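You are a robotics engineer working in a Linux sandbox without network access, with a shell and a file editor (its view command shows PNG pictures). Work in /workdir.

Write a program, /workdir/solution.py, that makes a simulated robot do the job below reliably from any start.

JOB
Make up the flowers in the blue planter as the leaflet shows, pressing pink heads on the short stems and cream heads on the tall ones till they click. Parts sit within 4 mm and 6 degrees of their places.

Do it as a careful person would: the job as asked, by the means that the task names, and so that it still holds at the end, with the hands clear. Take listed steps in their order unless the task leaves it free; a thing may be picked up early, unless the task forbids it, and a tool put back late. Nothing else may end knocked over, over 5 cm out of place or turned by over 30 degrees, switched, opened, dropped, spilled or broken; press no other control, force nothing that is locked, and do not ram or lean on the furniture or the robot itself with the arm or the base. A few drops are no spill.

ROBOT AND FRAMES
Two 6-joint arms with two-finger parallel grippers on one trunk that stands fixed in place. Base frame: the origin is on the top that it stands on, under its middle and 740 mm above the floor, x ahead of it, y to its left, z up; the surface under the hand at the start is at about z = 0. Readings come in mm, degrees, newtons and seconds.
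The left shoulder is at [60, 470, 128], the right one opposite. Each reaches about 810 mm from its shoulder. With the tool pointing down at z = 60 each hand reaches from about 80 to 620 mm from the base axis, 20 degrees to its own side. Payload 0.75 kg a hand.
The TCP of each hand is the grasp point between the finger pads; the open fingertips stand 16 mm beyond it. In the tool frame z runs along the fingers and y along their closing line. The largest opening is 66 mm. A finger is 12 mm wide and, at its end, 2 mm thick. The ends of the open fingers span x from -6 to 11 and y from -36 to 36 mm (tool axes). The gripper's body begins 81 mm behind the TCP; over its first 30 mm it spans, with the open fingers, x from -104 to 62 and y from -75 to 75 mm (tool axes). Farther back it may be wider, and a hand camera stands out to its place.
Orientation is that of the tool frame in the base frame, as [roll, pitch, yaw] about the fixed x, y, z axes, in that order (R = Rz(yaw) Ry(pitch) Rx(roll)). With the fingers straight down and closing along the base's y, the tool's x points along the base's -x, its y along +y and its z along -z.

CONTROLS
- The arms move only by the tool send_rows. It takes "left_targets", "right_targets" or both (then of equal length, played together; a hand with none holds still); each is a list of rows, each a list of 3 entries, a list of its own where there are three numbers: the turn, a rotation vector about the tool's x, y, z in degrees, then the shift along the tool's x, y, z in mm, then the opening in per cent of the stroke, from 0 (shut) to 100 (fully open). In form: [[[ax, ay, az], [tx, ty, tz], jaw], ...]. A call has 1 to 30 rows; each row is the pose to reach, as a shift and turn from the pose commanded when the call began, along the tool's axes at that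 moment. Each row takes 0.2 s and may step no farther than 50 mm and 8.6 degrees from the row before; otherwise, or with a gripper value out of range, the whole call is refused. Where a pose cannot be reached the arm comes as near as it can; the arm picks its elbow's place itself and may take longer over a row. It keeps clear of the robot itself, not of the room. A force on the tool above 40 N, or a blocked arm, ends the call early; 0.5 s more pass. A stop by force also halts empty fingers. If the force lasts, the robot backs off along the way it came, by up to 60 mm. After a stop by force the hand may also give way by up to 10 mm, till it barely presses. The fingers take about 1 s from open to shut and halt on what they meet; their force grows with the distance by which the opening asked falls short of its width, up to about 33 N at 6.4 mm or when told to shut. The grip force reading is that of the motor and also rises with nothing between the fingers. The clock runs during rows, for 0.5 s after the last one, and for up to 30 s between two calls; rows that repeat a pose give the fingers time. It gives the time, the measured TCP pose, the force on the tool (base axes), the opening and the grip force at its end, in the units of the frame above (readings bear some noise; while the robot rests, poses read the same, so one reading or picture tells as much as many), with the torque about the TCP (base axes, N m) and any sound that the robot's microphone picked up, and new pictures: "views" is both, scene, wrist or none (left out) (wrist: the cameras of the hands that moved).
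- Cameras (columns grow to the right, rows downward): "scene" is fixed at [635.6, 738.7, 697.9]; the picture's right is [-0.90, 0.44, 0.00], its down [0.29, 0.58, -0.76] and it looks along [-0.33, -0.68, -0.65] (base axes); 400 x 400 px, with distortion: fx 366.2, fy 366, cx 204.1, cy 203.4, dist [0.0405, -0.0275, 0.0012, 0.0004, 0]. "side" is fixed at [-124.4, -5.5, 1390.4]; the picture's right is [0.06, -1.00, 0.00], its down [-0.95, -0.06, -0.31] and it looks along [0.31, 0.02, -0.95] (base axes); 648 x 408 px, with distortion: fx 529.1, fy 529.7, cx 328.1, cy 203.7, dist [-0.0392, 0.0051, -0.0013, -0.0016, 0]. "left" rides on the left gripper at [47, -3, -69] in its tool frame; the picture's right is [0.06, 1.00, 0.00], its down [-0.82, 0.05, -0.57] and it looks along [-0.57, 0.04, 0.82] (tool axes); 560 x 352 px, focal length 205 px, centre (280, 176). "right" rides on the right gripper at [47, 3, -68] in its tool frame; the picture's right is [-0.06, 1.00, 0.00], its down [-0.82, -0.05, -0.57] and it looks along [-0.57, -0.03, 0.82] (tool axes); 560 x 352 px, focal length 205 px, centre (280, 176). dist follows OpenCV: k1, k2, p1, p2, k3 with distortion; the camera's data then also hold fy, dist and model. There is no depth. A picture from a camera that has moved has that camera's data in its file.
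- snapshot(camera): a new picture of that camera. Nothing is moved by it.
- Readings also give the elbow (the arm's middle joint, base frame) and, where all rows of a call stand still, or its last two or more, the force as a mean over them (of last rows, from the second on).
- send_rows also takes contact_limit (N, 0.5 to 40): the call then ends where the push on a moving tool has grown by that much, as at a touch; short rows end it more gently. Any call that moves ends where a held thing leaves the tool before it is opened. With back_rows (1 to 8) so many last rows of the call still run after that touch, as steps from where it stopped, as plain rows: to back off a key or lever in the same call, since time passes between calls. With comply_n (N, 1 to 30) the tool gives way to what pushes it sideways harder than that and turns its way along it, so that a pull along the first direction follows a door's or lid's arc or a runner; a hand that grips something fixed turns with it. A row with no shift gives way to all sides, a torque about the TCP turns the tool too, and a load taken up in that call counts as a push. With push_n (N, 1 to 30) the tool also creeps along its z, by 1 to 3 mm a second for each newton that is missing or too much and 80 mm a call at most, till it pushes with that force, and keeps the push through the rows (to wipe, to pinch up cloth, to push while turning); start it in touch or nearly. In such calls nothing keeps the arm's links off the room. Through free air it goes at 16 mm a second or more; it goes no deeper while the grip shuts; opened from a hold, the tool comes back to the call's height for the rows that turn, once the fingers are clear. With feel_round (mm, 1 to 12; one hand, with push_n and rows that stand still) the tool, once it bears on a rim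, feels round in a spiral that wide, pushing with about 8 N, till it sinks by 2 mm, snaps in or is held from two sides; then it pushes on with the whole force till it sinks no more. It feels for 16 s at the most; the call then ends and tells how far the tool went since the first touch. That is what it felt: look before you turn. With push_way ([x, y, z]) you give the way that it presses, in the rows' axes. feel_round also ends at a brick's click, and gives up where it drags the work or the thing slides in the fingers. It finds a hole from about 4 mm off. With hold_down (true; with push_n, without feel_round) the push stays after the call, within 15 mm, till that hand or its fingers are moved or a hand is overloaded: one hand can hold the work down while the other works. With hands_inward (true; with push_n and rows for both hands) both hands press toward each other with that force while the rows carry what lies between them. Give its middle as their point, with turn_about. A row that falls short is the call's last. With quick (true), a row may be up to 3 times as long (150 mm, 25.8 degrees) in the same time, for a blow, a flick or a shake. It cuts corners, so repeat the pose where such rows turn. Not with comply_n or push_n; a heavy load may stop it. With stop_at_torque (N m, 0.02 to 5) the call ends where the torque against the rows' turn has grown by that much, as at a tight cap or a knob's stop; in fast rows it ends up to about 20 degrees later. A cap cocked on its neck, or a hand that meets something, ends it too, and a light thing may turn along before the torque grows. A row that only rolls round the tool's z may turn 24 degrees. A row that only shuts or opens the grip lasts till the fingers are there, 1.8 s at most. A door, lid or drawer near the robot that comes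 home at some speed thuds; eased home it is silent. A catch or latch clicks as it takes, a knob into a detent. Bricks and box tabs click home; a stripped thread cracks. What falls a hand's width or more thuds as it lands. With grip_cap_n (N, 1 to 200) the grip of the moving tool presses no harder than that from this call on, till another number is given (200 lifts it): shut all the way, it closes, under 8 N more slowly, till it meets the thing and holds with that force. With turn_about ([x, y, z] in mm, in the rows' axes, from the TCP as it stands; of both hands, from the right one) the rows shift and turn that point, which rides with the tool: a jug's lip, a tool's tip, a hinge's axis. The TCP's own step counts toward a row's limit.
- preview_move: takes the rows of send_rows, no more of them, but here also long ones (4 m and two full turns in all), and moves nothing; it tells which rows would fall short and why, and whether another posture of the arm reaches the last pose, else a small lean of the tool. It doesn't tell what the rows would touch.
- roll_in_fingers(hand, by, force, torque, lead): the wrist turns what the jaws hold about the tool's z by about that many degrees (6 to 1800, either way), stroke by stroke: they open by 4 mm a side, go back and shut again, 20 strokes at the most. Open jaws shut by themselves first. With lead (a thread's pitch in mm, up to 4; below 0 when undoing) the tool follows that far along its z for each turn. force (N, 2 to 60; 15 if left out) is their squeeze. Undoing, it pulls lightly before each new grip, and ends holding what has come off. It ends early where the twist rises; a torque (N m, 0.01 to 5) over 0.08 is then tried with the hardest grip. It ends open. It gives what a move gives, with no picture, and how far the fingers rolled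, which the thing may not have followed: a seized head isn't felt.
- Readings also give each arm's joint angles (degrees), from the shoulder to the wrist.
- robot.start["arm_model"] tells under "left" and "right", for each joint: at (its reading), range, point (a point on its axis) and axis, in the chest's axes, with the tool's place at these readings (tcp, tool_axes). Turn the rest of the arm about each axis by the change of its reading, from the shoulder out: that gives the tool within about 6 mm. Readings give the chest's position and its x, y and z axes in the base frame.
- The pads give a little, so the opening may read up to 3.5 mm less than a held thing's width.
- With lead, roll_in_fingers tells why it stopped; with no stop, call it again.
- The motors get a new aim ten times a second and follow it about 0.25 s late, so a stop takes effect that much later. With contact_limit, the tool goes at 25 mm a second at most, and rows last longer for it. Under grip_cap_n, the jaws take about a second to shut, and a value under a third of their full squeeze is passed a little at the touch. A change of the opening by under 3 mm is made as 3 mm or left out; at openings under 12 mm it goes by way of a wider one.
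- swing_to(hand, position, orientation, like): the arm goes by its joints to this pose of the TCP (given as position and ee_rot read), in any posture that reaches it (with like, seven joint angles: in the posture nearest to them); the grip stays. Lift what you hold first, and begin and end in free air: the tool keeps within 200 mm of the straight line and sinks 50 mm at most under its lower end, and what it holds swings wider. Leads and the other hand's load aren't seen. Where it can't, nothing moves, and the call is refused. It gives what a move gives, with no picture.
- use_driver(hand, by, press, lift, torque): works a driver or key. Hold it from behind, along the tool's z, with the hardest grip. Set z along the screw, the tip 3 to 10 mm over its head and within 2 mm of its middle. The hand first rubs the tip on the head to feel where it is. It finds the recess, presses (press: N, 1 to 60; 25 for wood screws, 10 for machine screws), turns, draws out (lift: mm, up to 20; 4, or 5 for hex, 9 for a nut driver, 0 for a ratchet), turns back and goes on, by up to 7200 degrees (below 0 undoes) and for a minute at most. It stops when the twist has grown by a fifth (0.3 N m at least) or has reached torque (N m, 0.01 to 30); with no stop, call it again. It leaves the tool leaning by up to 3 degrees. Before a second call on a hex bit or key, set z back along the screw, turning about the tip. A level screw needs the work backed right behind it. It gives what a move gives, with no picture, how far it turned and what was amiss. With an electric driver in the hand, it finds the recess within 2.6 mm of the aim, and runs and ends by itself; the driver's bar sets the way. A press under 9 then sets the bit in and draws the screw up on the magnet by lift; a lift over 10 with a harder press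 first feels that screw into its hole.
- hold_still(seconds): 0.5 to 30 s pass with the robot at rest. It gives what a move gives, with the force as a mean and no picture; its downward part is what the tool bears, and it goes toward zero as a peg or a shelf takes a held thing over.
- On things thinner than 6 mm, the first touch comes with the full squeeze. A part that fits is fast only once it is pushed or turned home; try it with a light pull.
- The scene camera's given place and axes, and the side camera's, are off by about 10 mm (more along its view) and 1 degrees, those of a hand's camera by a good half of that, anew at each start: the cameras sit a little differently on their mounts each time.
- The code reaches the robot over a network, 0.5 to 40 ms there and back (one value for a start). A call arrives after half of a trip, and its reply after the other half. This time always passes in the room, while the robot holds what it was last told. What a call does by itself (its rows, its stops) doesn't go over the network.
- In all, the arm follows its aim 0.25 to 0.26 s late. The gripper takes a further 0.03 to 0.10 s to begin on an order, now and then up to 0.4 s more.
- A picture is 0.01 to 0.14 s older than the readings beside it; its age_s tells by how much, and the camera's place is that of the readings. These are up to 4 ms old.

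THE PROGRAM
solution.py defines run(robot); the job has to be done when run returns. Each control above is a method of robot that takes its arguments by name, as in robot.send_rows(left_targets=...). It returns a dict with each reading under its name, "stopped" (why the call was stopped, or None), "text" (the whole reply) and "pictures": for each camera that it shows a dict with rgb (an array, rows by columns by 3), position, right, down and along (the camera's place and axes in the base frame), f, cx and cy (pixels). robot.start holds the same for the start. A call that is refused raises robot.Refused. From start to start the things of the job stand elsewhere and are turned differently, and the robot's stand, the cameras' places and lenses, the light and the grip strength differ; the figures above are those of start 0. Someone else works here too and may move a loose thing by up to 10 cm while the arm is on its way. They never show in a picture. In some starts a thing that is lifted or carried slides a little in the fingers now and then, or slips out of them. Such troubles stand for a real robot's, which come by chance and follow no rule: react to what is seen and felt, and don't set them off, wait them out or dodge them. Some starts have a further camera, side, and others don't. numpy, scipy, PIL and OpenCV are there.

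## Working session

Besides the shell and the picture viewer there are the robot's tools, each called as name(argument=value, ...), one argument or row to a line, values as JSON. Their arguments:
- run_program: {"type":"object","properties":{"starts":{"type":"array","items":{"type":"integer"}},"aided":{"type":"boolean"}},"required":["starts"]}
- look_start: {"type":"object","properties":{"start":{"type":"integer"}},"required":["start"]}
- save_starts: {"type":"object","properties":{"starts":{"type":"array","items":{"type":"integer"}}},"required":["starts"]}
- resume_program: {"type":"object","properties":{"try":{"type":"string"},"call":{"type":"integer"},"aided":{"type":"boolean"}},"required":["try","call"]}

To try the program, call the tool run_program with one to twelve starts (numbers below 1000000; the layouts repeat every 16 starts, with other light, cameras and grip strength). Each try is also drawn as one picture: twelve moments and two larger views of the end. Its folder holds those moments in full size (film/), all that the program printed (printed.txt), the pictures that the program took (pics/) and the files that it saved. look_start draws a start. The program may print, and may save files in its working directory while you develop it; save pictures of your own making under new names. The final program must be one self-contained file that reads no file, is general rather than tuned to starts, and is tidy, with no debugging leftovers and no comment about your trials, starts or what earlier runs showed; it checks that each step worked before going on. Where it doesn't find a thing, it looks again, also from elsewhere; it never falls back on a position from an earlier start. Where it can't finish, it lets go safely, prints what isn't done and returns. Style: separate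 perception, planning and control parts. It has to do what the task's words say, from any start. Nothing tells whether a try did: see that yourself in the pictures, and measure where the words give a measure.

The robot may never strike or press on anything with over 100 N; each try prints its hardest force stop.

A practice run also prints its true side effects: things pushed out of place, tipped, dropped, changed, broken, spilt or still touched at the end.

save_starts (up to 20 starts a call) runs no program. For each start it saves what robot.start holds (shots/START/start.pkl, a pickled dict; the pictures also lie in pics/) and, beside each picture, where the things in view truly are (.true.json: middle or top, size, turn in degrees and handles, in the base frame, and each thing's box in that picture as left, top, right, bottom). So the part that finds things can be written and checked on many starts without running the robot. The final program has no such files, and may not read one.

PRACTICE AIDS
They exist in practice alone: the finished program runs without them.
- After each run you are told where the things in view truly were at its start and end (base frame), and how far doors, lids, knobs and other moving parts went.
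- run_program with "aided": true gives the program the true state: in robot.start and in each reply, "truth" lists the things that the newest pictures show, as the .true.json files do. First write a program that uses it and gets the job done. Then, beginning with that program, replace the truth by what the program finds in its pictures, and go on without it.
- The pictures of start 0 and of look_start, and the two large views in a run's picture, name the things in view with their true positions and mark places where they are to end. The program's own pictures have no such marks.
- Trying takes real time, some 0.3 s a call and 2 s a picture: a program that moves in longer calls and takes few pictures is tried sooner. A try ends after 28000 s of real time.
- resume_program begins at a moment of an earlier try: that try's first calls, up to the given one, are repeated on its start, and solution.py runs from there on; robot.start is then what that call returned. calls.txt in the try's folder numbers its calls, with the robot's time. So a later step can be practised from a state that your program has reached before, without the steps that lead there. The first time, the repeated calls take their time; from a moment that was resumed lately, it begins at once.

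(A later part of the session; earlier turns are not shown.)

```bash
cd /workdir && cat src/j_skills.py
```

```text
from i_rig import *
# ======================================================================================
# Control: handling the parts
# ======================================================================================

ROD_DEPTH, PEG_ENTERED, TRIES_PER_GRIP = 25.0, 1.0, 4
# By family of parts: the ranges and slopes from which to watch one go in, and the spots to be seen round its seat.
WATCH = {'block': ((250, 300, 380, 480), (22, 32, 42), np.array([[x, 0, 5] for x in (-130, -60, 60, 130)])),
         'head': ((135, 165, 210, 280, 380), (10, 2, 20, 32), np.outer([-6, 0, 6, 14], UP)),
         **dict.fromkeys(('sprig', 'stem'), ((165, 200, 260, 340, 450), (33, 24, 45), np.outer([1, 12, 30, 55], UP)))}
# How well (mm) the seat has to be measured before a part is led in.
AIM_WITHIN = {'block': 1.3, 'sprig': 1.2, 'stem': 1.2, 'head': 0.7}


class Astray(Setback):
    """What a part was to go into or onto is not where it was."""


def backed(tool, by):
    return shifted(tool, -by * tool[:3, 2])


def has_slipped(held, grip):
    """Whether a held part sits so differently from a planned grip that the plan no longer holds."""
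    slide = carry(inverse(held.frame), GRIP_POINT) - carry(grip.tool, GRIP_POINT)
    return abs(slide[2]) > 6 or held.axis @ grip.tool[2, :3] < np.cos(10 * DEG)


class Place:
    """Where a part belongs: on a base, at a seat given in the base's frame, sunk in by a depth."""

    def __init__(self, kind, base, seat, depth):
        self.kind, self.base, self.seat, self.depth = kind, base, np.array(seat, float), depth

    @property
    def frame(self):
        return self.base.frame @ pose(self.seat - self.depth * UP)

    def goal(self):
        """A rod is let go part way in, and slides home by itself; the block had better not be turned round."""
        early = self.depth - ROD_DEPTH if self.base.kind == 'block' else 0
        return Goal(shifted(self.frame, early * UP) @ spins_for(self.kind), True,
                    np.array([0, 4]) if self.kind == 'block' else 0)

    def holds(self, part):
        """Whether a part is believed to be in this place."""
        return part.kind == self.kind and part.axis[2] > 0.99 and norm(part.at(0) - self.frame[:3, 3]) < 6

    def settle(self, part):
        """Takes it that a part is in this place."""
        part.frame = laid_level(self.frame, pose(self.frame[:3, 3], part.frame[:3, :3]))
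        part.fitted = True
        return part


class Skills:
    """Picks parts up, hands them over, puts them down and fits them; a step that fails raises a setback."""

    def __init__(self, rig):
        self.rig = rig

    @property
    def room(self):
        return self.rig.room

    @contextlib.contextmanager
    def way_out(self, arm, opening, tool=None):
        """After a setback at close quarters, a hand that holds nothing opens and goes back to a pose."""
        tool = arm.tool if tool is None else tool
        try:
            yield
        except Setback:
            if not arm.held:
                arm.grip(opening)
                arm.go_straight(tool, 8)
            raise

    def confirm(self, arm, thing, reach, may_hide=False):
        """Refines where a loose thing is, by the camera of the hand that goes for it; a setback if it isn't there.

        From close by it may be hidden, as a sprig's stalk is behind its leaves; it is then left where it was seen.
        """
        fit = refit_thing(thing, arm.look(), reach, self.rig.screens([thing]))
        log('confirm', thing.kind, round(fit.agreement, 2), len(fit.hits), fit.moved[:3], fit.moved[3:] / DEG)  # dev
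        show('confirm', *[(view, fit.frame, fit) for view in fit.views])  # dev
        if may_hide and len(fit.hits) < 8:
            return
        if fit.agreement < LEAST_AGREEMENT or thing.kind == 'block' and fits_farther_along(fit):
            raise Setback(f'the {thing.kind} is not where it was', thing.middle)
        thing.frame = fit.frame
        thing.settled()

    @staticmethod
    def close_on(arm, thing, grasp, where=None):
        """Moves in the last bit and shuts the fingers."""
        arm.creep(np.zeros(3), grasp[:3, 3], grasp[:3, 2])
        if (grasp[:3, 3] - arm.tool[:3, 3]) @ grasp[:3, 2] > 4:
            raise Setback(f'the fingers did not get round the {thing.kind}', where)
        part = inverse(arm.tool) @ thing.frame
        arm.grip(0)
        log('closed', arm.opening, arm.link.reply[arm.hand + '_finger_force'], between_pads(thing.kind, part)[:3, 3], between_pads(thing.kind, part)[:3, 2])  # dev
        if not is_held_width(thing.kind, arm.opening):
            raise Setback(f'the fingers did not shut on the {thing.kind}', where)
        arm.held, arm.tries_left = Thing(thing.kind, between_pads(thing.kind, part)), TRIES_PER_GRIP

    def pick(self, thing, motion):
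        """Takes a loose thing and lifts it, looking at it again and again on the way in."""
        rig, arm = self.rig, self.rig.arms[motion.hand]
        rig.park(rig.other(arm))
        rig.move(arm, motion.postures[0])
        self.confirm(arm, thing, 7)
        arm.grip(motion.opening)
        with self.way_out(arm, motion.opening):
            for back in (30, 9):
                motion = rig.planner.adjusted_pick(thing, motion)
                grasp = arm.model.tool(motion.postures[AT_PART])
                if motion.cost > WORST_COST or pose_gap(grasp, arm.tool)[1] > 35 * DEG:
                    raise Setback(f'the {thing.kind} lies otherwise than it seemed')
                rig.slide(arm, backed(grasp, back), 8)
                self.confirm(arm, thing, 4, may_hide=True)
            self.close_on(arm, thing, grasp, thing.middle)
            self.room.things.remove(thing)
            lifted = arm.go_straight(shifted(arm.tool, PICK_WAY[-1][1] * UP), 8)
            rig.check_hold(arm)
            if not lifted:
                self.let_go(arm)
                raise Setback(f'the {thing.kind} could not be lifted', thing.middle)

    def let_go(self, arm):
        """Opens the fingers; gives the part as it was let go."""
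        part, arm.held = Thing(arm.held.kind, arm.tool @ arm.held.frame), None
        arm.grip(OPENING[family(part.kind)][1])
        self.room.things.append(part)
        return part

    @staticmethod
    def draw_back(arm):
        arm.go_straight(backed(arm.tool, PLACE_WAY[-1][0]), 8)

    def hand_over(self, give, take):
        """Passes the held part to the other hand, whose camera leads it to its grip."""
        rig = self.rig
        giver, taker = rig.arms[give.hand], rig.arms[take.hand]
        rig.park(taker)
        rig.move(giver, give.postures[-1])
        taker.grip(take.opening)
        rig.move(taker, take.postures[0])
        seen = Thing(giver.held.kind, giver.held.frame)
        with self.way_out(taker, take.opening):
            for back in (30, 9):
                view = taker.look()
                rig.check_hold(giver)
                fit = find_held(seen, giver.hand, view, rig.screens((), [giver]), False)
                if fit is None:
                    raise Setback(f'the {seen.kind} is not to be seen in the fingers')
                log('handover', round(fit.agreement, 2), len(fit.hits), fit.moved[:3], fit.moved[3:] / DEG)  # dev
                show('handover', (view, giver.tool @ fit.frame, fit))  # dev
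                seen.frame, giver.held.frame = fit.frame, between_pads(seen.kind, fit.frame)
                if has_slipped(giver.held, give.grip):
                    raise Setback(f'the {seen.kind} has slipped in the fingers')
                part = Thing(seen.kind, giver.tool @ fit.frame)
                grasps = part.frame @ spins_for(part.kind, 2) @ take.grip.tool
                grasp = min(grasps, key=lambda tool: pose_gap(tool, taker.tool)[1])
                rig.slide(taker, backed(grasp, back), 8)
            # Should this grip miss, the part sits otherwise than it seems, and is better put down and taken anew.
            giver.tries_left = min(giver.tries_left, 0)
            self.close_on(taker, part, grasp)
        giver.held = None
        giver.grip(give.opening)
        giver.go_straight(backed(giver.tool, HANDOVER_WAY[0][0]), 8)
        rig.check_hold(taker)
        rig.park(giver)

    def put_down(self, motion):
        """Sets the held part down on the table; gives the part."""
        rig, arm = self.rig, self.rig.arms[motion.hand]
        rig.park(rig.other(arm))
        rig.move(arm, motion.postures[0])
        down = arm.model.tool(motion.postures[AT_PART])
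        with self.way_out(arm, motion.opening):
            rig.slide(arm, shifted(down, 12 * UP), 8)
        arm.creep(np.zeros(3), down[:3, 3] - 2 * UP, -UP, 2.0, 4.0)
        part = self.let_go(arm).settled()
        self.draw_back(arm)
        return part

    def lower_and_release(self, arm):
        """Lets the held part down where the hand is, for want of a better way to be rid of it."""
        start, (centres, radii) = arm.tool, arm.model.balls(arm.q, arm.opening, arm.load)
        arm.go_straight(shifted(start, -(centres[:, 2] - radii - 4).min() * UP), 5, contact_limit=15)
        self.let_go(arm)
        arm.go_straight(start, 8)

    def fit(self, place, motion):
        """Brings the held part to its place and fits it there; gives the part."""
        rig, arm = self.rig, self.rig.arms[motion.hand]
        watcher = rig.other(arm)
        rig.park(watcher)
        rig.move(arm, motion.postures[0])
        level, home = arm.tool[2, 3], True
        try:
            gauge = self.line_up(arm, watcher, place, motion.grip)
            if place.kind == 'block':
                self.seat_block(arm, place, gauge)
            elif 'head' in place.kind:
                home = self.press_head(arm, watcher, place, gauge)
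            else:
                self.insert_rod(arm, gauge)
        except Setback:
            if arm.held:
                arm.go_straight(shifted(arm.tool, max(level - arm.tool[2, 3], 0) * UP), 6)
            else:
                arm.grip(motion.opening)
                self.draw_back(arm)
            raise
        part = place.settle(self.let_go(arm))
        part.home = home
        self.draw_back(arm)
        return part

    def measure(self, arm, watcher, place, gauge):
        """Takes a picture into the gauge; gives which of 'part' and 'base' it failed to show."""
        view, screens = watcher.look(), self.rig.screens([place.base], [arm])
        self.rig.check_hold(arm)
        part = find_held(gauge.part, arm.hand, view, screens + gauge.base.solids(), True)
        held = Thing(place.kind, arm.tool @ (part or gauge.part).frame)
        base = find_base(gauge.base, place.seat, view, screens + held.solids())
        log('gauge', *[fit and (round(fit.agreement, 2), len(fit.hits), round(fit.end_seen(end), 2)) for fit, end in ((part, 0), (base, place.seat[2]))])  # dev
        show('gauge', (view, held.frame, part or Fit(SHAPES[place.kind], held.frame, [], [1] * 6)), (view, (base or gauge.base).frame, base or Fit(SHAPES[place.base.kind], held.frame, [], [1] * 6)))  # dev
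        if part and base:
            gauge.add(view.eye, part, base)
            arm.held.frame = between_pads(place.kind, part.frame)
        return [name for name, fit in (('part', part), ('base', base)) if not fit]

    def line_up(self, arm, watcher, place, grip):
        """Brings the part's foot just above its seat, watched from two sides by the other hand's camera."""
        rig, gauge, unseen = self.rig, Gauge(arm.held, place.base, place.seat), []
        ranges, slopes, spots = WATCH[family(place.kind)]
        seat, spots = carry(place.base.frame, place.seat), carry(place.base.frame, place.seat + spots)
        green = [solid for thing in self.room.things if thing is not place.base
                 and family(thing.kind) in ('sprig', 'stem') for solid in thing.solids()]
        sight = Sight(spots, ranges, slopes, [place.base], green * (place.kind != 'block'))
        if place.kind == 'block':
            sight.used.append(carry(place.base.frame, 300 * EX))
        for _ in range(5):
            first = gauge.last is None
            sight.points = np.vstack([spots] + [carry(arm.tool, arm.held.at(5))] * first)
            if not rig.turn_to(watcher, sight):
                break
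            eye, missing = carry(watcher.tool, watcher.model.mount[:3, 3]), self.measure(arm, watcher, place, gauge)
            if missing:
                unseen += missing
                sight.useless.append(eye)
                if first and unseen.count('base') > 1:
                    break
                continue
            sight.used = [eye] + sight.used * (not first)
            if has_slipped(arm.held, grip):
                raise Setback(f'the {place.kind} has slipped in the fingers')
            if first:
                rig.slide(arm, gauge.over_seat(arm.tool, 24), 8)
                rig.slide(arm, gauge.over_seat(arm.tool, 14), 5)
                if 'head' in place.kind:
                    self.measure(arm, watcher, place, gauge)
            elif gauge.spread < AIM_WITHIN[family(place.kind)]:
                break
        if gauge.last is None and 'base' in unseen:
            raise Astray(f'the {place.base.kind} is not where it was', seat)
        if gauge.spread > 2 * AIM_WITHIN[family(place.kind)]:
            raise Setback(f'the {place.kind} and its place cannot be seen well', None if 'part' in unseen else seat)
        drift = (carry(gauge.base.frame, place.seat) - seat) * [0.4, 0.4, 0]
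        self.room.move_arrangement(place.base, shifted(place.base.frame, drift))
        rig.slide(arm, gauge.over_seat(arm.tool, 10), 4)
        return gauge

    def find_opening(self, arm, gauge, depth, resistance):
        """Lowers the foot so far into its seat; where it lands on the rim, feels round for the opening."""
        arm.creep(gauge.foot, gauge.goal + 2.5 * UP, -UP, 2.5)
        arm.creep(gauge.foot, gauge.goal - depth * UP, -UP, 1.5, resistance)
        if gauge.depth(arm.tool) < depth - 2:
            log('feeling at', gauge.depth(arm.tool), gauge.goal - carry(arm.tool, gauge.foot))  # dev
            above = gauge.goal + (1.5 - gauge.depth(arm.tool)) * UP
            arm.relax()
            self.rig.slide(arm, shifted(arm.tool, above + 3 * UP - carry(arm.tool, gauge.foot)), 2)
            arm.creep(gauge.foot, above, -UP, 1.5, resistance)
            arm.push_down(5, feel_round=5)
        self.rig.check_hold(arm)

    def sink(self, arm, gauge, depth):
        """Lowers a part that has entered its seat straight down to a depth; gives by how much it falls short."""
        to_go = depth - gauge.depth(arm.tool)
        if to_go < -4:
            self.rig.slide(arm, shifted(arm.tool, -to_go * UP), 5)
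        elif gauge.depth(arm.tool) > 3.5:
            arm.creep(gauge.foot, carry(arm.tool, gauge.foot) - to_go * UP, -UP, 4.5, 8.0)
        log('depth', gauge.depth(arm.tool))  # dev
        self.rig.check_hold(arm)
        return depth - gauge.depth(arm.tool)

    def seat_block(self, arm, place, gauge):
        """If one end catches on the rim, the block swivels; it is then drawn lengthwise till that end drops in."""
        self.find_opening(arm, gauge, 8, 6.0)
        short = self.sink(arm, gauge, place.depth + 3)
        for way in (gauge.base.frame[:3, 0], -gauge.base.frame[:3, 0]):
            if 7 < short < place.depth - 5:
                arm.relax()
                self.rig.slide(arm, shifted(arm.tool, 7 * UP), 3)
                arm.creep(gauge.foot, gauge.goal + 9 * way - gauge.depth(arm.tool) * UP, way)
                short = self.sink(arm, gauge, place.depth + 3)
        if short > 7:
            raise Setback('the block did not go into the planter')
        self.slide_back(arm, gauge)
        self.room.move_arrangement(place.base, shifted(place.base.frame, gauge.aside(arm.tool) * 0.7))

    @staticmethod
    def slide_back(arm, gauge):
        """If seating the block has dragged the planter, slides both back to where the planter stood."""
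        arm.relax()
        aside = gauge.aside(arm.tool)
        log('dragged', aside)  # dev
        if norm(aside) > 3:
            arm.creep(gauge.foot, carry(arm.tool, gauge.foot) - aside, -unit(aside), 2.5, 14.0)
            arm.relax()
            log('slid back', gauge.aside(arm.tool))  # dev

    def insert_rod(self, arm, gauge):
        self.find_opening(arm, gauge, 5, 4.0)
        if self.sink(arm, gauge, ROD_DEPTH) > 6:
            raise Setback(f'the {arm.held.kind} did not go into its hole')

    def press(self, arm, gauge, least=-np.inf):
        """Presses the head ever harder; true at its click. Gives up if it is held up above the least depth."""
        link, free = self.rig.link, arm.force[2]
        clicks = link.clicks
        arm.creep(gauge.foot, gauge.goal - 2.5 * UP, -UP, 1.2, 4.0, 0.75)
        for _ in range(18):
            log('      press', round(arm.force[2] - free, 1), round(gauge.depth(arm.tool), 1))  # dev
            if link.clicks > clicks or arm.force[2] - free > 9 and gauge.depth(arm.tool) < least:
                break
            if not arm.lean(-(4 if arm.force[2] < 34 else 14) * UP):
                break
        return link.clicks > clicks

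    def has_caught(self, arm, watcher, place, gauge):
        """Lifts the head a little and looks whether it has caught on its stem; if so, lowers it again."""
        arm.relax()
        arm.creep(gauge.foot, carry(arm.tool, gauge.foot) + 17 * UP, UP, 4.0)
        view, screens = watcher.look(), self.rig.screens([place.base], [arm])
        self.rig.check_hold(arm)
        part = find_held(gauge.part, arm.hand, view, screens + gauge.base.solids(), True) or gauge.part
        caught = comes_along(gauge.base, Thing(place.kind, arm.tool @ part.frame), view, screens)
        if caught:
            arm.creep(gauge.foot, gauge.goal + 3 * UP, -UP, 3.0)
        return caught

    @staticmethod
    def loosen(arm):
        """Opens the fingers for a moment, so that a head that sits askew on its stem can right itself."""
        arm.relax()
        arm.grip(arm.opening + 8)
        arm.relax()
        arm.grip(0)

    def press_head(self, arm, watcher, place, gauge):
        """Presses the head onto its stem; true if it clicked, false if it is on but did not."""
        arm.creep(gauge.foot, gauge.goal + 4.5 * UP, -UP, 2.0)
        self.measure(arm, watcher, place, gauge)
        clicked = self.press(arm, gauge, PEG_ENTERED)
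        if not clicked:
            before = gauge.depth(arm.tool)
            arm.relax()
            if gauge.depth(arm.tool) > before + 1.5:
                clicked = self.press(arm, gauge, PEG_ENTERED)
        if not clicked:
            if not self.has_caught(arm, watcher, place, gauge):
                raise Setback(f'the {place.kind} missed its stem')
            clicked = self.press(arm, gauge)
        for _ in range(3):
            if not clicked:
                self.loosen(arm)
                self.rig.check_hold(arm)
                clicked = self.press(arm, gauge)
        arm.relax()
        return clicked

    def check_fitted(self, part, watcher):
        """Looks whether a part sits in its place, from a second side if the first doesn't bear that out."""
        rig = self.rig
        screens = rig.screens([part], [rig.other(watcher)])
        view = watcher.look()
        verdicts = [shows_part(view, part, screens)]
        spot = part.at(min(60, LENGTH[part.kind] / 2 + 15))
        sight = Sight(spot[None], (200, 260, 340, 450), (30, 15, 45), [part])
        sight.useless.append(view.eye)
        if not verdicts[0] and rig.turn_to(watcher, sight):
            verdicts.append(shows_part(watcher.look(), part, screens))
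        return any(verdicts) or False not in verdicts
```

```bash
cd /workdir && cat src/k_job.py
```

```text
from j_skills import *
# ======================================================================================
# The job, in the leaflet's order
# ======================================================================================

STEPS = [(kind, hole) for kind, holes in (
    ('block', [None]), ('sprig', [0, 2, 4, 6]), ('short stem', [1, 3, 5]), ('pink head', [1, 3, 5]),
    ('tall stem', [7, 8, 9, 10]), ('cream head', [7, 8, 9, 10])) for hole in holes]
MOST_SETBACKS, MOST_SETBACKS_IN_ALL = 10, 70
# Setbacks, and what pictures without the expected content may cause in the numerical work.
FAULTS = (Setback, ArithmeticError, LookupError, ValueError, cv2.error)
SEARCH_SPOTS = np.array([[x, y, 0] for x in (230, 500) for y in (0, 270, -270, 540)], float)


class Missing(Setback):
    """A part that is needed is not known to be anywhere."""

    def __init__(self, kind):
        super().__init__(f'no loose {kind} is in sight')
        self.kind = kind


class Job:
    """Fills the places one by one, recovers from setbacks, and checks the result."""

    def __init__(self, robot):
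        self.rig = Rig(robot)
        self.skills = Skills(self.rig)
        self.done, self.within_reach, self.searched_in_vain, self.setbacks = {}, set(), [], 0

    def loose(self, kind):
        return [thing for thing in self.rig.room.of_kind(kind) if not thing.fitted]

    def place_of(self, kind, hole, done):
        """Where a part belongs; None if what it goes into or onto is not among the steps done."""
        if kind == 'block':
            if not self.loose('planter'):
                raise Missing('planter')
            planter = self.loose('planter')[0]
            for block in self.loose('block'):
                planter.frame = laid_level(planter.frame, pose(planter.at(0), block.frame[:3, :3]))
            return Place(kind, planter, PLANTER_RIM * UP, PLANTER_RIM - PLANTER_FLOOR)
        if 'head' in kind:
            stem = done.get(('short stem' if kind == 'pink head' else 'tall stem', hole))
            return stem and Place(kind, stem, LENGTH[stem.kind] * UP, PEG_LENGTH)
        block = done.get(('block', None))
        return block and Place(kind, block, HOLES[hole] + BLOCK_SIZE[2] * UP, BLOCK_SIZE[2])

    def in_the_way(self, place):
        """Loose parts that lie in or on the planter, or on the block that is to go into it."""
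        boxes = [Solid(box.frame @ pose(LENGTH[box.kind] * UP), [*size[:2] / 2, 14]) for box, size in
                 [(place.base, PLANTER_SIZE - 6)] + [(block, BLOCK_SIZE - 6) for block in self.loose('block')]]
        boxes += [Solid(place.base.frame @ pose(25 * UP), BLOCK_SIZE / 2)]
        return [thing for thing in self.rig.room.things if thing.kind not in ('planter', 'block')
                and (clearance(boxes, thing.balls()[:, :3], 30) - thing.balls()[:, 3]).min() < 0]

    def hemmed_in(self):
        """Loose parts that would be much harder to take in their turn, when more stands in the planter."""
        planner, planned, hemmed = self.rig.planner, dict(self.done), []
        for kind, steps in itertools.groupby(STEPS, lambda step: step[0]):
            for step in steps:
                planned[step] = planned.get(step) or Thing(kind, self.place_of(*step, planned).frame)
            gone = [thing for earlier, _ in planned for thing in self.loose(earlier)]
            added = [part for part in planned.values() if part and not part.fitted]
            for thing in self.loose(kind):
                if thing not in self.within_reach:
                    later = planner.pick_cost(thing, gone, added)
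                    if later > GOOD_COST / 2 and later > planner.pick_cost(thing) + 3:
                        hemmed.append(thing)
                    else:
                        self.within_reach.add(thing)
        return hemmed

    def choose(self, things, goal):
        """The thing that gets to the goal best, and how."""
        planner, options = self.rig.planner, []
        picks = {thing: planner.all_picks(thing) for thing in things}
        for plan in [planner.transfer] * bool(goal) + [planner.best_transfer]:
            options += [(thing, plan(thing, goal, picks[thing])) for thing in things if picks[thing]]
            options = [option for option in options if option[1]]
            if any(transfer.cost < GOOD_COST + 3 for _, transfer in options):
                break
        return min(options, key=lambda option: option[1].cost, default=(None, None))

    @contextlib.contextmanager
    def trying(self, *motions):
        """Has the motions shunned from now on if they end in a setback."""
        try:
            yield
        except Setback:
            self.rig.planner.shun(*motions)
            raise

    def fetch(self, place):
        """Picks up a part for a place, or first one that has to be moved to a spare place."""
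        urgent = self.in_the_way(place) if place.kind == 'block' else self.hemmed_in()
        things = [thing for thing in urgent if thing.kind != place.kind] or urgent or self.loose(place.kind)
        if not things:
            raise Missing(place.kind)
        thing, transfer = self.choose(things, place.goal() if things[0].kind == place.kind else None)
        self.within_reach.update(things if thing is None else [thing])
        if thing is None:
            thing = things[self.rig.chance.integers(len(things))]
            raise Setback(f'no way to take a {thing.kind} was found', thing.middle)
        log('PICK', thing.kind, thing.middle.round(), transfer.pick.hand, round(transfer.pick.cost, 1), round(transfer.cost, 1), 'handover' * bool(transfer.handover), 'relay' * (not transfer.goal.fitted))  # dev
        with self.trying(transfer.pick):
            self.skills.pick(thing, transfer.pick)

    def ways_on(self, arm, place):
        """Transfers for the held part, the best first: to the place, to rest on the table, or down just as it hangs.

        It goes to the table if it isn't for that place, or if it had better be gripped anew.
        """
        planner, held = self.rig.planner, arm.held
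        holding = Motion(arm.hand, Grip(held.kind, inverse(held.frame)), arm.opening, None, 0.0)
        if place and held.kind == place.kind and arm.tries_left > 0:
            yield planner.best_transfer(held, place.goal(), [holding])
        if arm.tries_left > -2:
            yield planner.best_transfer(held, None, [holding])
        yield planner.lay_down(held, holding)

    def bring(self, arm, place):
        """Takes the held part a step toward a place; gives it once fitted.

        A part that is put down after trouble may have sat otherwise than it seemed, so it is looked at anew.
        """
        held, skills = arm.held, self.skills
        transfer = next(filter(None, self.ways_on(arm, place)), None)
        arm.tries_left -= 1
        if transfer is None:
            raise Setback(f'no way to go on with the {held.kind} was found')
        log('HOLD', held.kind, arm.hand, round(transfer.cost, 1), 'handover' * bool(transfer.handover), 'relay' * (not transfer.goal.fitted))  # dev
        with self.trying(*transfer.handover or [transfer.place]):
            if transfer.handover:
                skills.hand_over(*transfer.handover)
                return None
            if not transfer.goal.fitted:
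                part = skills.put_down(transfer.place)
                self.within_reach.add(part)
                if arm.tries_left < 0:
                    self.rig.look_around(part.middle)
                return None
            part = skills.fit(place, transfer.place)
        with contextlib.suppress(Setback):
            part.fitted = skills.check_fitted(part, self.rig.other(arm))
        if not part.fitted:
            self.rig.room.things.remove(part)
            raise Setback(f'the {part.kind} is not to be seen in its place', part.middle)
        return part

    def advance(self, place):
        """Takes the next step toward filling a place; gives the part once it is fitted."""
        for thing in self.loose(place.kind):
            if place.holds(thing) and 'head' not in place.kind:
                return place.settle(thing)
        return self.bring(self.rig.holder, place) if self.rig.holder else self.fetch(place)

    def search(self, kind):
        """Looks for a part, first over all of the table, then from nearer by, spot by spot; false if in vain."""
        if self.searched_in_vain.count(kind) < 2:
            self.rig.survey()
            for spot in SEARCH_SPOTS:
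                if not self.loose(kind):
                    self.rig.look_around(spot)
            self.searched_in_vain += [kind] * (not self.loose(kind))
        return bool(self.loose(kind))

    def recover(self, setback):
        """Looks again at where a setback happened; false if there is no use in going on."""
        rig = self.rig
        for arm in rig.arms.values():
            if not arm.held and arm.opening < 15:
                arm.grip(25)
        if isinstance(setback, Missing):
            return self.search(setback.kind)
        racked = len(rig.room.racked())
        if setback.where is not None and not rig.look_around(setback.where):
            rig.survey()
        elif len(rig.room.racked()) < racked and not rig.holder:
            rig.survey()
        if isinstance(setback, Astray):
            self.inspect()
        return True

    def fill(self, kind, hole):
        """Fits one part, trying again after setbacks; gives the part, or None if it has to give up."""
        self.rig.planner.shunned.clear()
        most, trouble = min(self.setbacks + MOST_SETBACKS, MOST_SETBACKS_IN_ALL), None
        for _ in range(4 * MOST_SETBACKS):
            if self.setbacks >= most:
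                break
            try:
                setback, trouble = trouble, None
                if setback and not self.recover(setback):
                    break
                place = self.place_of(kind, hole, self.done)
                part = place and self.advance(place)
                if part or not place:
                    return part
            except FAULTS as fault:
                print(f'{kind}: {fault}')
                log('SETBACK', fault if isinstance(fault, Setback) else 'CRASH ' + __import__('traceback').format_exc())  # dev
                self.setbacks, trouble = self.setbacks + 1, fault if isinstance(fault, Setback) else None
        return None

    def fill_all(self):
        """Always goes on with the first step that isn't done, till each is done or has failed twice."""
        failed = []
        while True:
            step = next((step for step in STEPS if not self.done.get(step) and failed.count(step) < 2), None)
            if step is None:
                return
            log('STEP', *step, job=self)  # dev
            self.done[step] = self.fill(*step)
            failed += [step] * (not self.done[step])

    def clear_hands(self):
        """Puts down what is still held, and parks both arms."""
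        rig = self.rig
        for _ in range(4):
            if rig.holder:
                with contextlib.suppress(*FAULTS):
                    self.bring(rig.holder, None)
        if rig.holder:
            with contextlib.suppress(Setback):
                self.skills.lower_and_release(rig.holder)
        for arm in 2 * list(rig.arms.values()):
            with contextlib.suppress(Setback):
                rig.park(arm)

    def come_undone(self, block):
        """The steps whose parts are seen, from several sides, not to be in their places."""
        rig, undone = self.rig, []
        points = carry(block.frame, [[x, 0, z] for x in (-105, 105) for z in (60, 190)])
        views = rig.views_of(Sight(points, (330, 400, 480), (35, 25, 45), rig.room.arrangement()), 3)
        for step, part in self.done.items():
            verdicts = [shows_part(view, part, rig.screens([part])) for view in views if part]
            if not any(verdicts) and verdicts.count(False) > 1:
                undone.append(step)
        log('INSPECT', len(views), undone)  # dev
        return undone

    def inspect(self):
        """Forgets the parts that are not in the arrangement, even after its own place has been found anew."""
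        block = self.done.get(('block', None))
        if not block or not self.come_undone(block):
            return
        self.rig.look_around(block.middle, 200)
        undone = self.come_undone(block)
        for step in undone:
            print(f'{step[0]}: it is no longer to be seen in its place')
            self.rig.room.things.remove(self.done.pop(step))
        if undone:
            self.rig.look_around(block.middle, 200)

    def report(self):
        """Prints what isn't done."""
        faults = []
        for kind, hole in STEPS:
            part, name = self.done.get((kind, hole)), kind if hole is None else f'{kind} at hole {hole + 1}'
            if not part or not part.home:
                faults.append(f'{name} ({"pressed on, but no click was heard" if part else "not fitted"})')
        print('Not done: ' + ', '.join(faults) if faults else 'The arrangement is made up.')

    def run(self):
        try:
            if self.rig.planner is None:
                self.rig.first_survey()
            self.fill_all()
            self.clear_hands()
            log('STEP', 'inspect', job=self)  # dev
            self.inspect()
            self.fill_all()
        except FAULTS as fault:
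            print(f'Giving up: {fault}')
            log('CRASH', __import__('traceback').format_exc())  # dev
        if self.rig.planner:
            self.clear_hands()
        self.report()


def run(robot):
    Job(robot).run()
```

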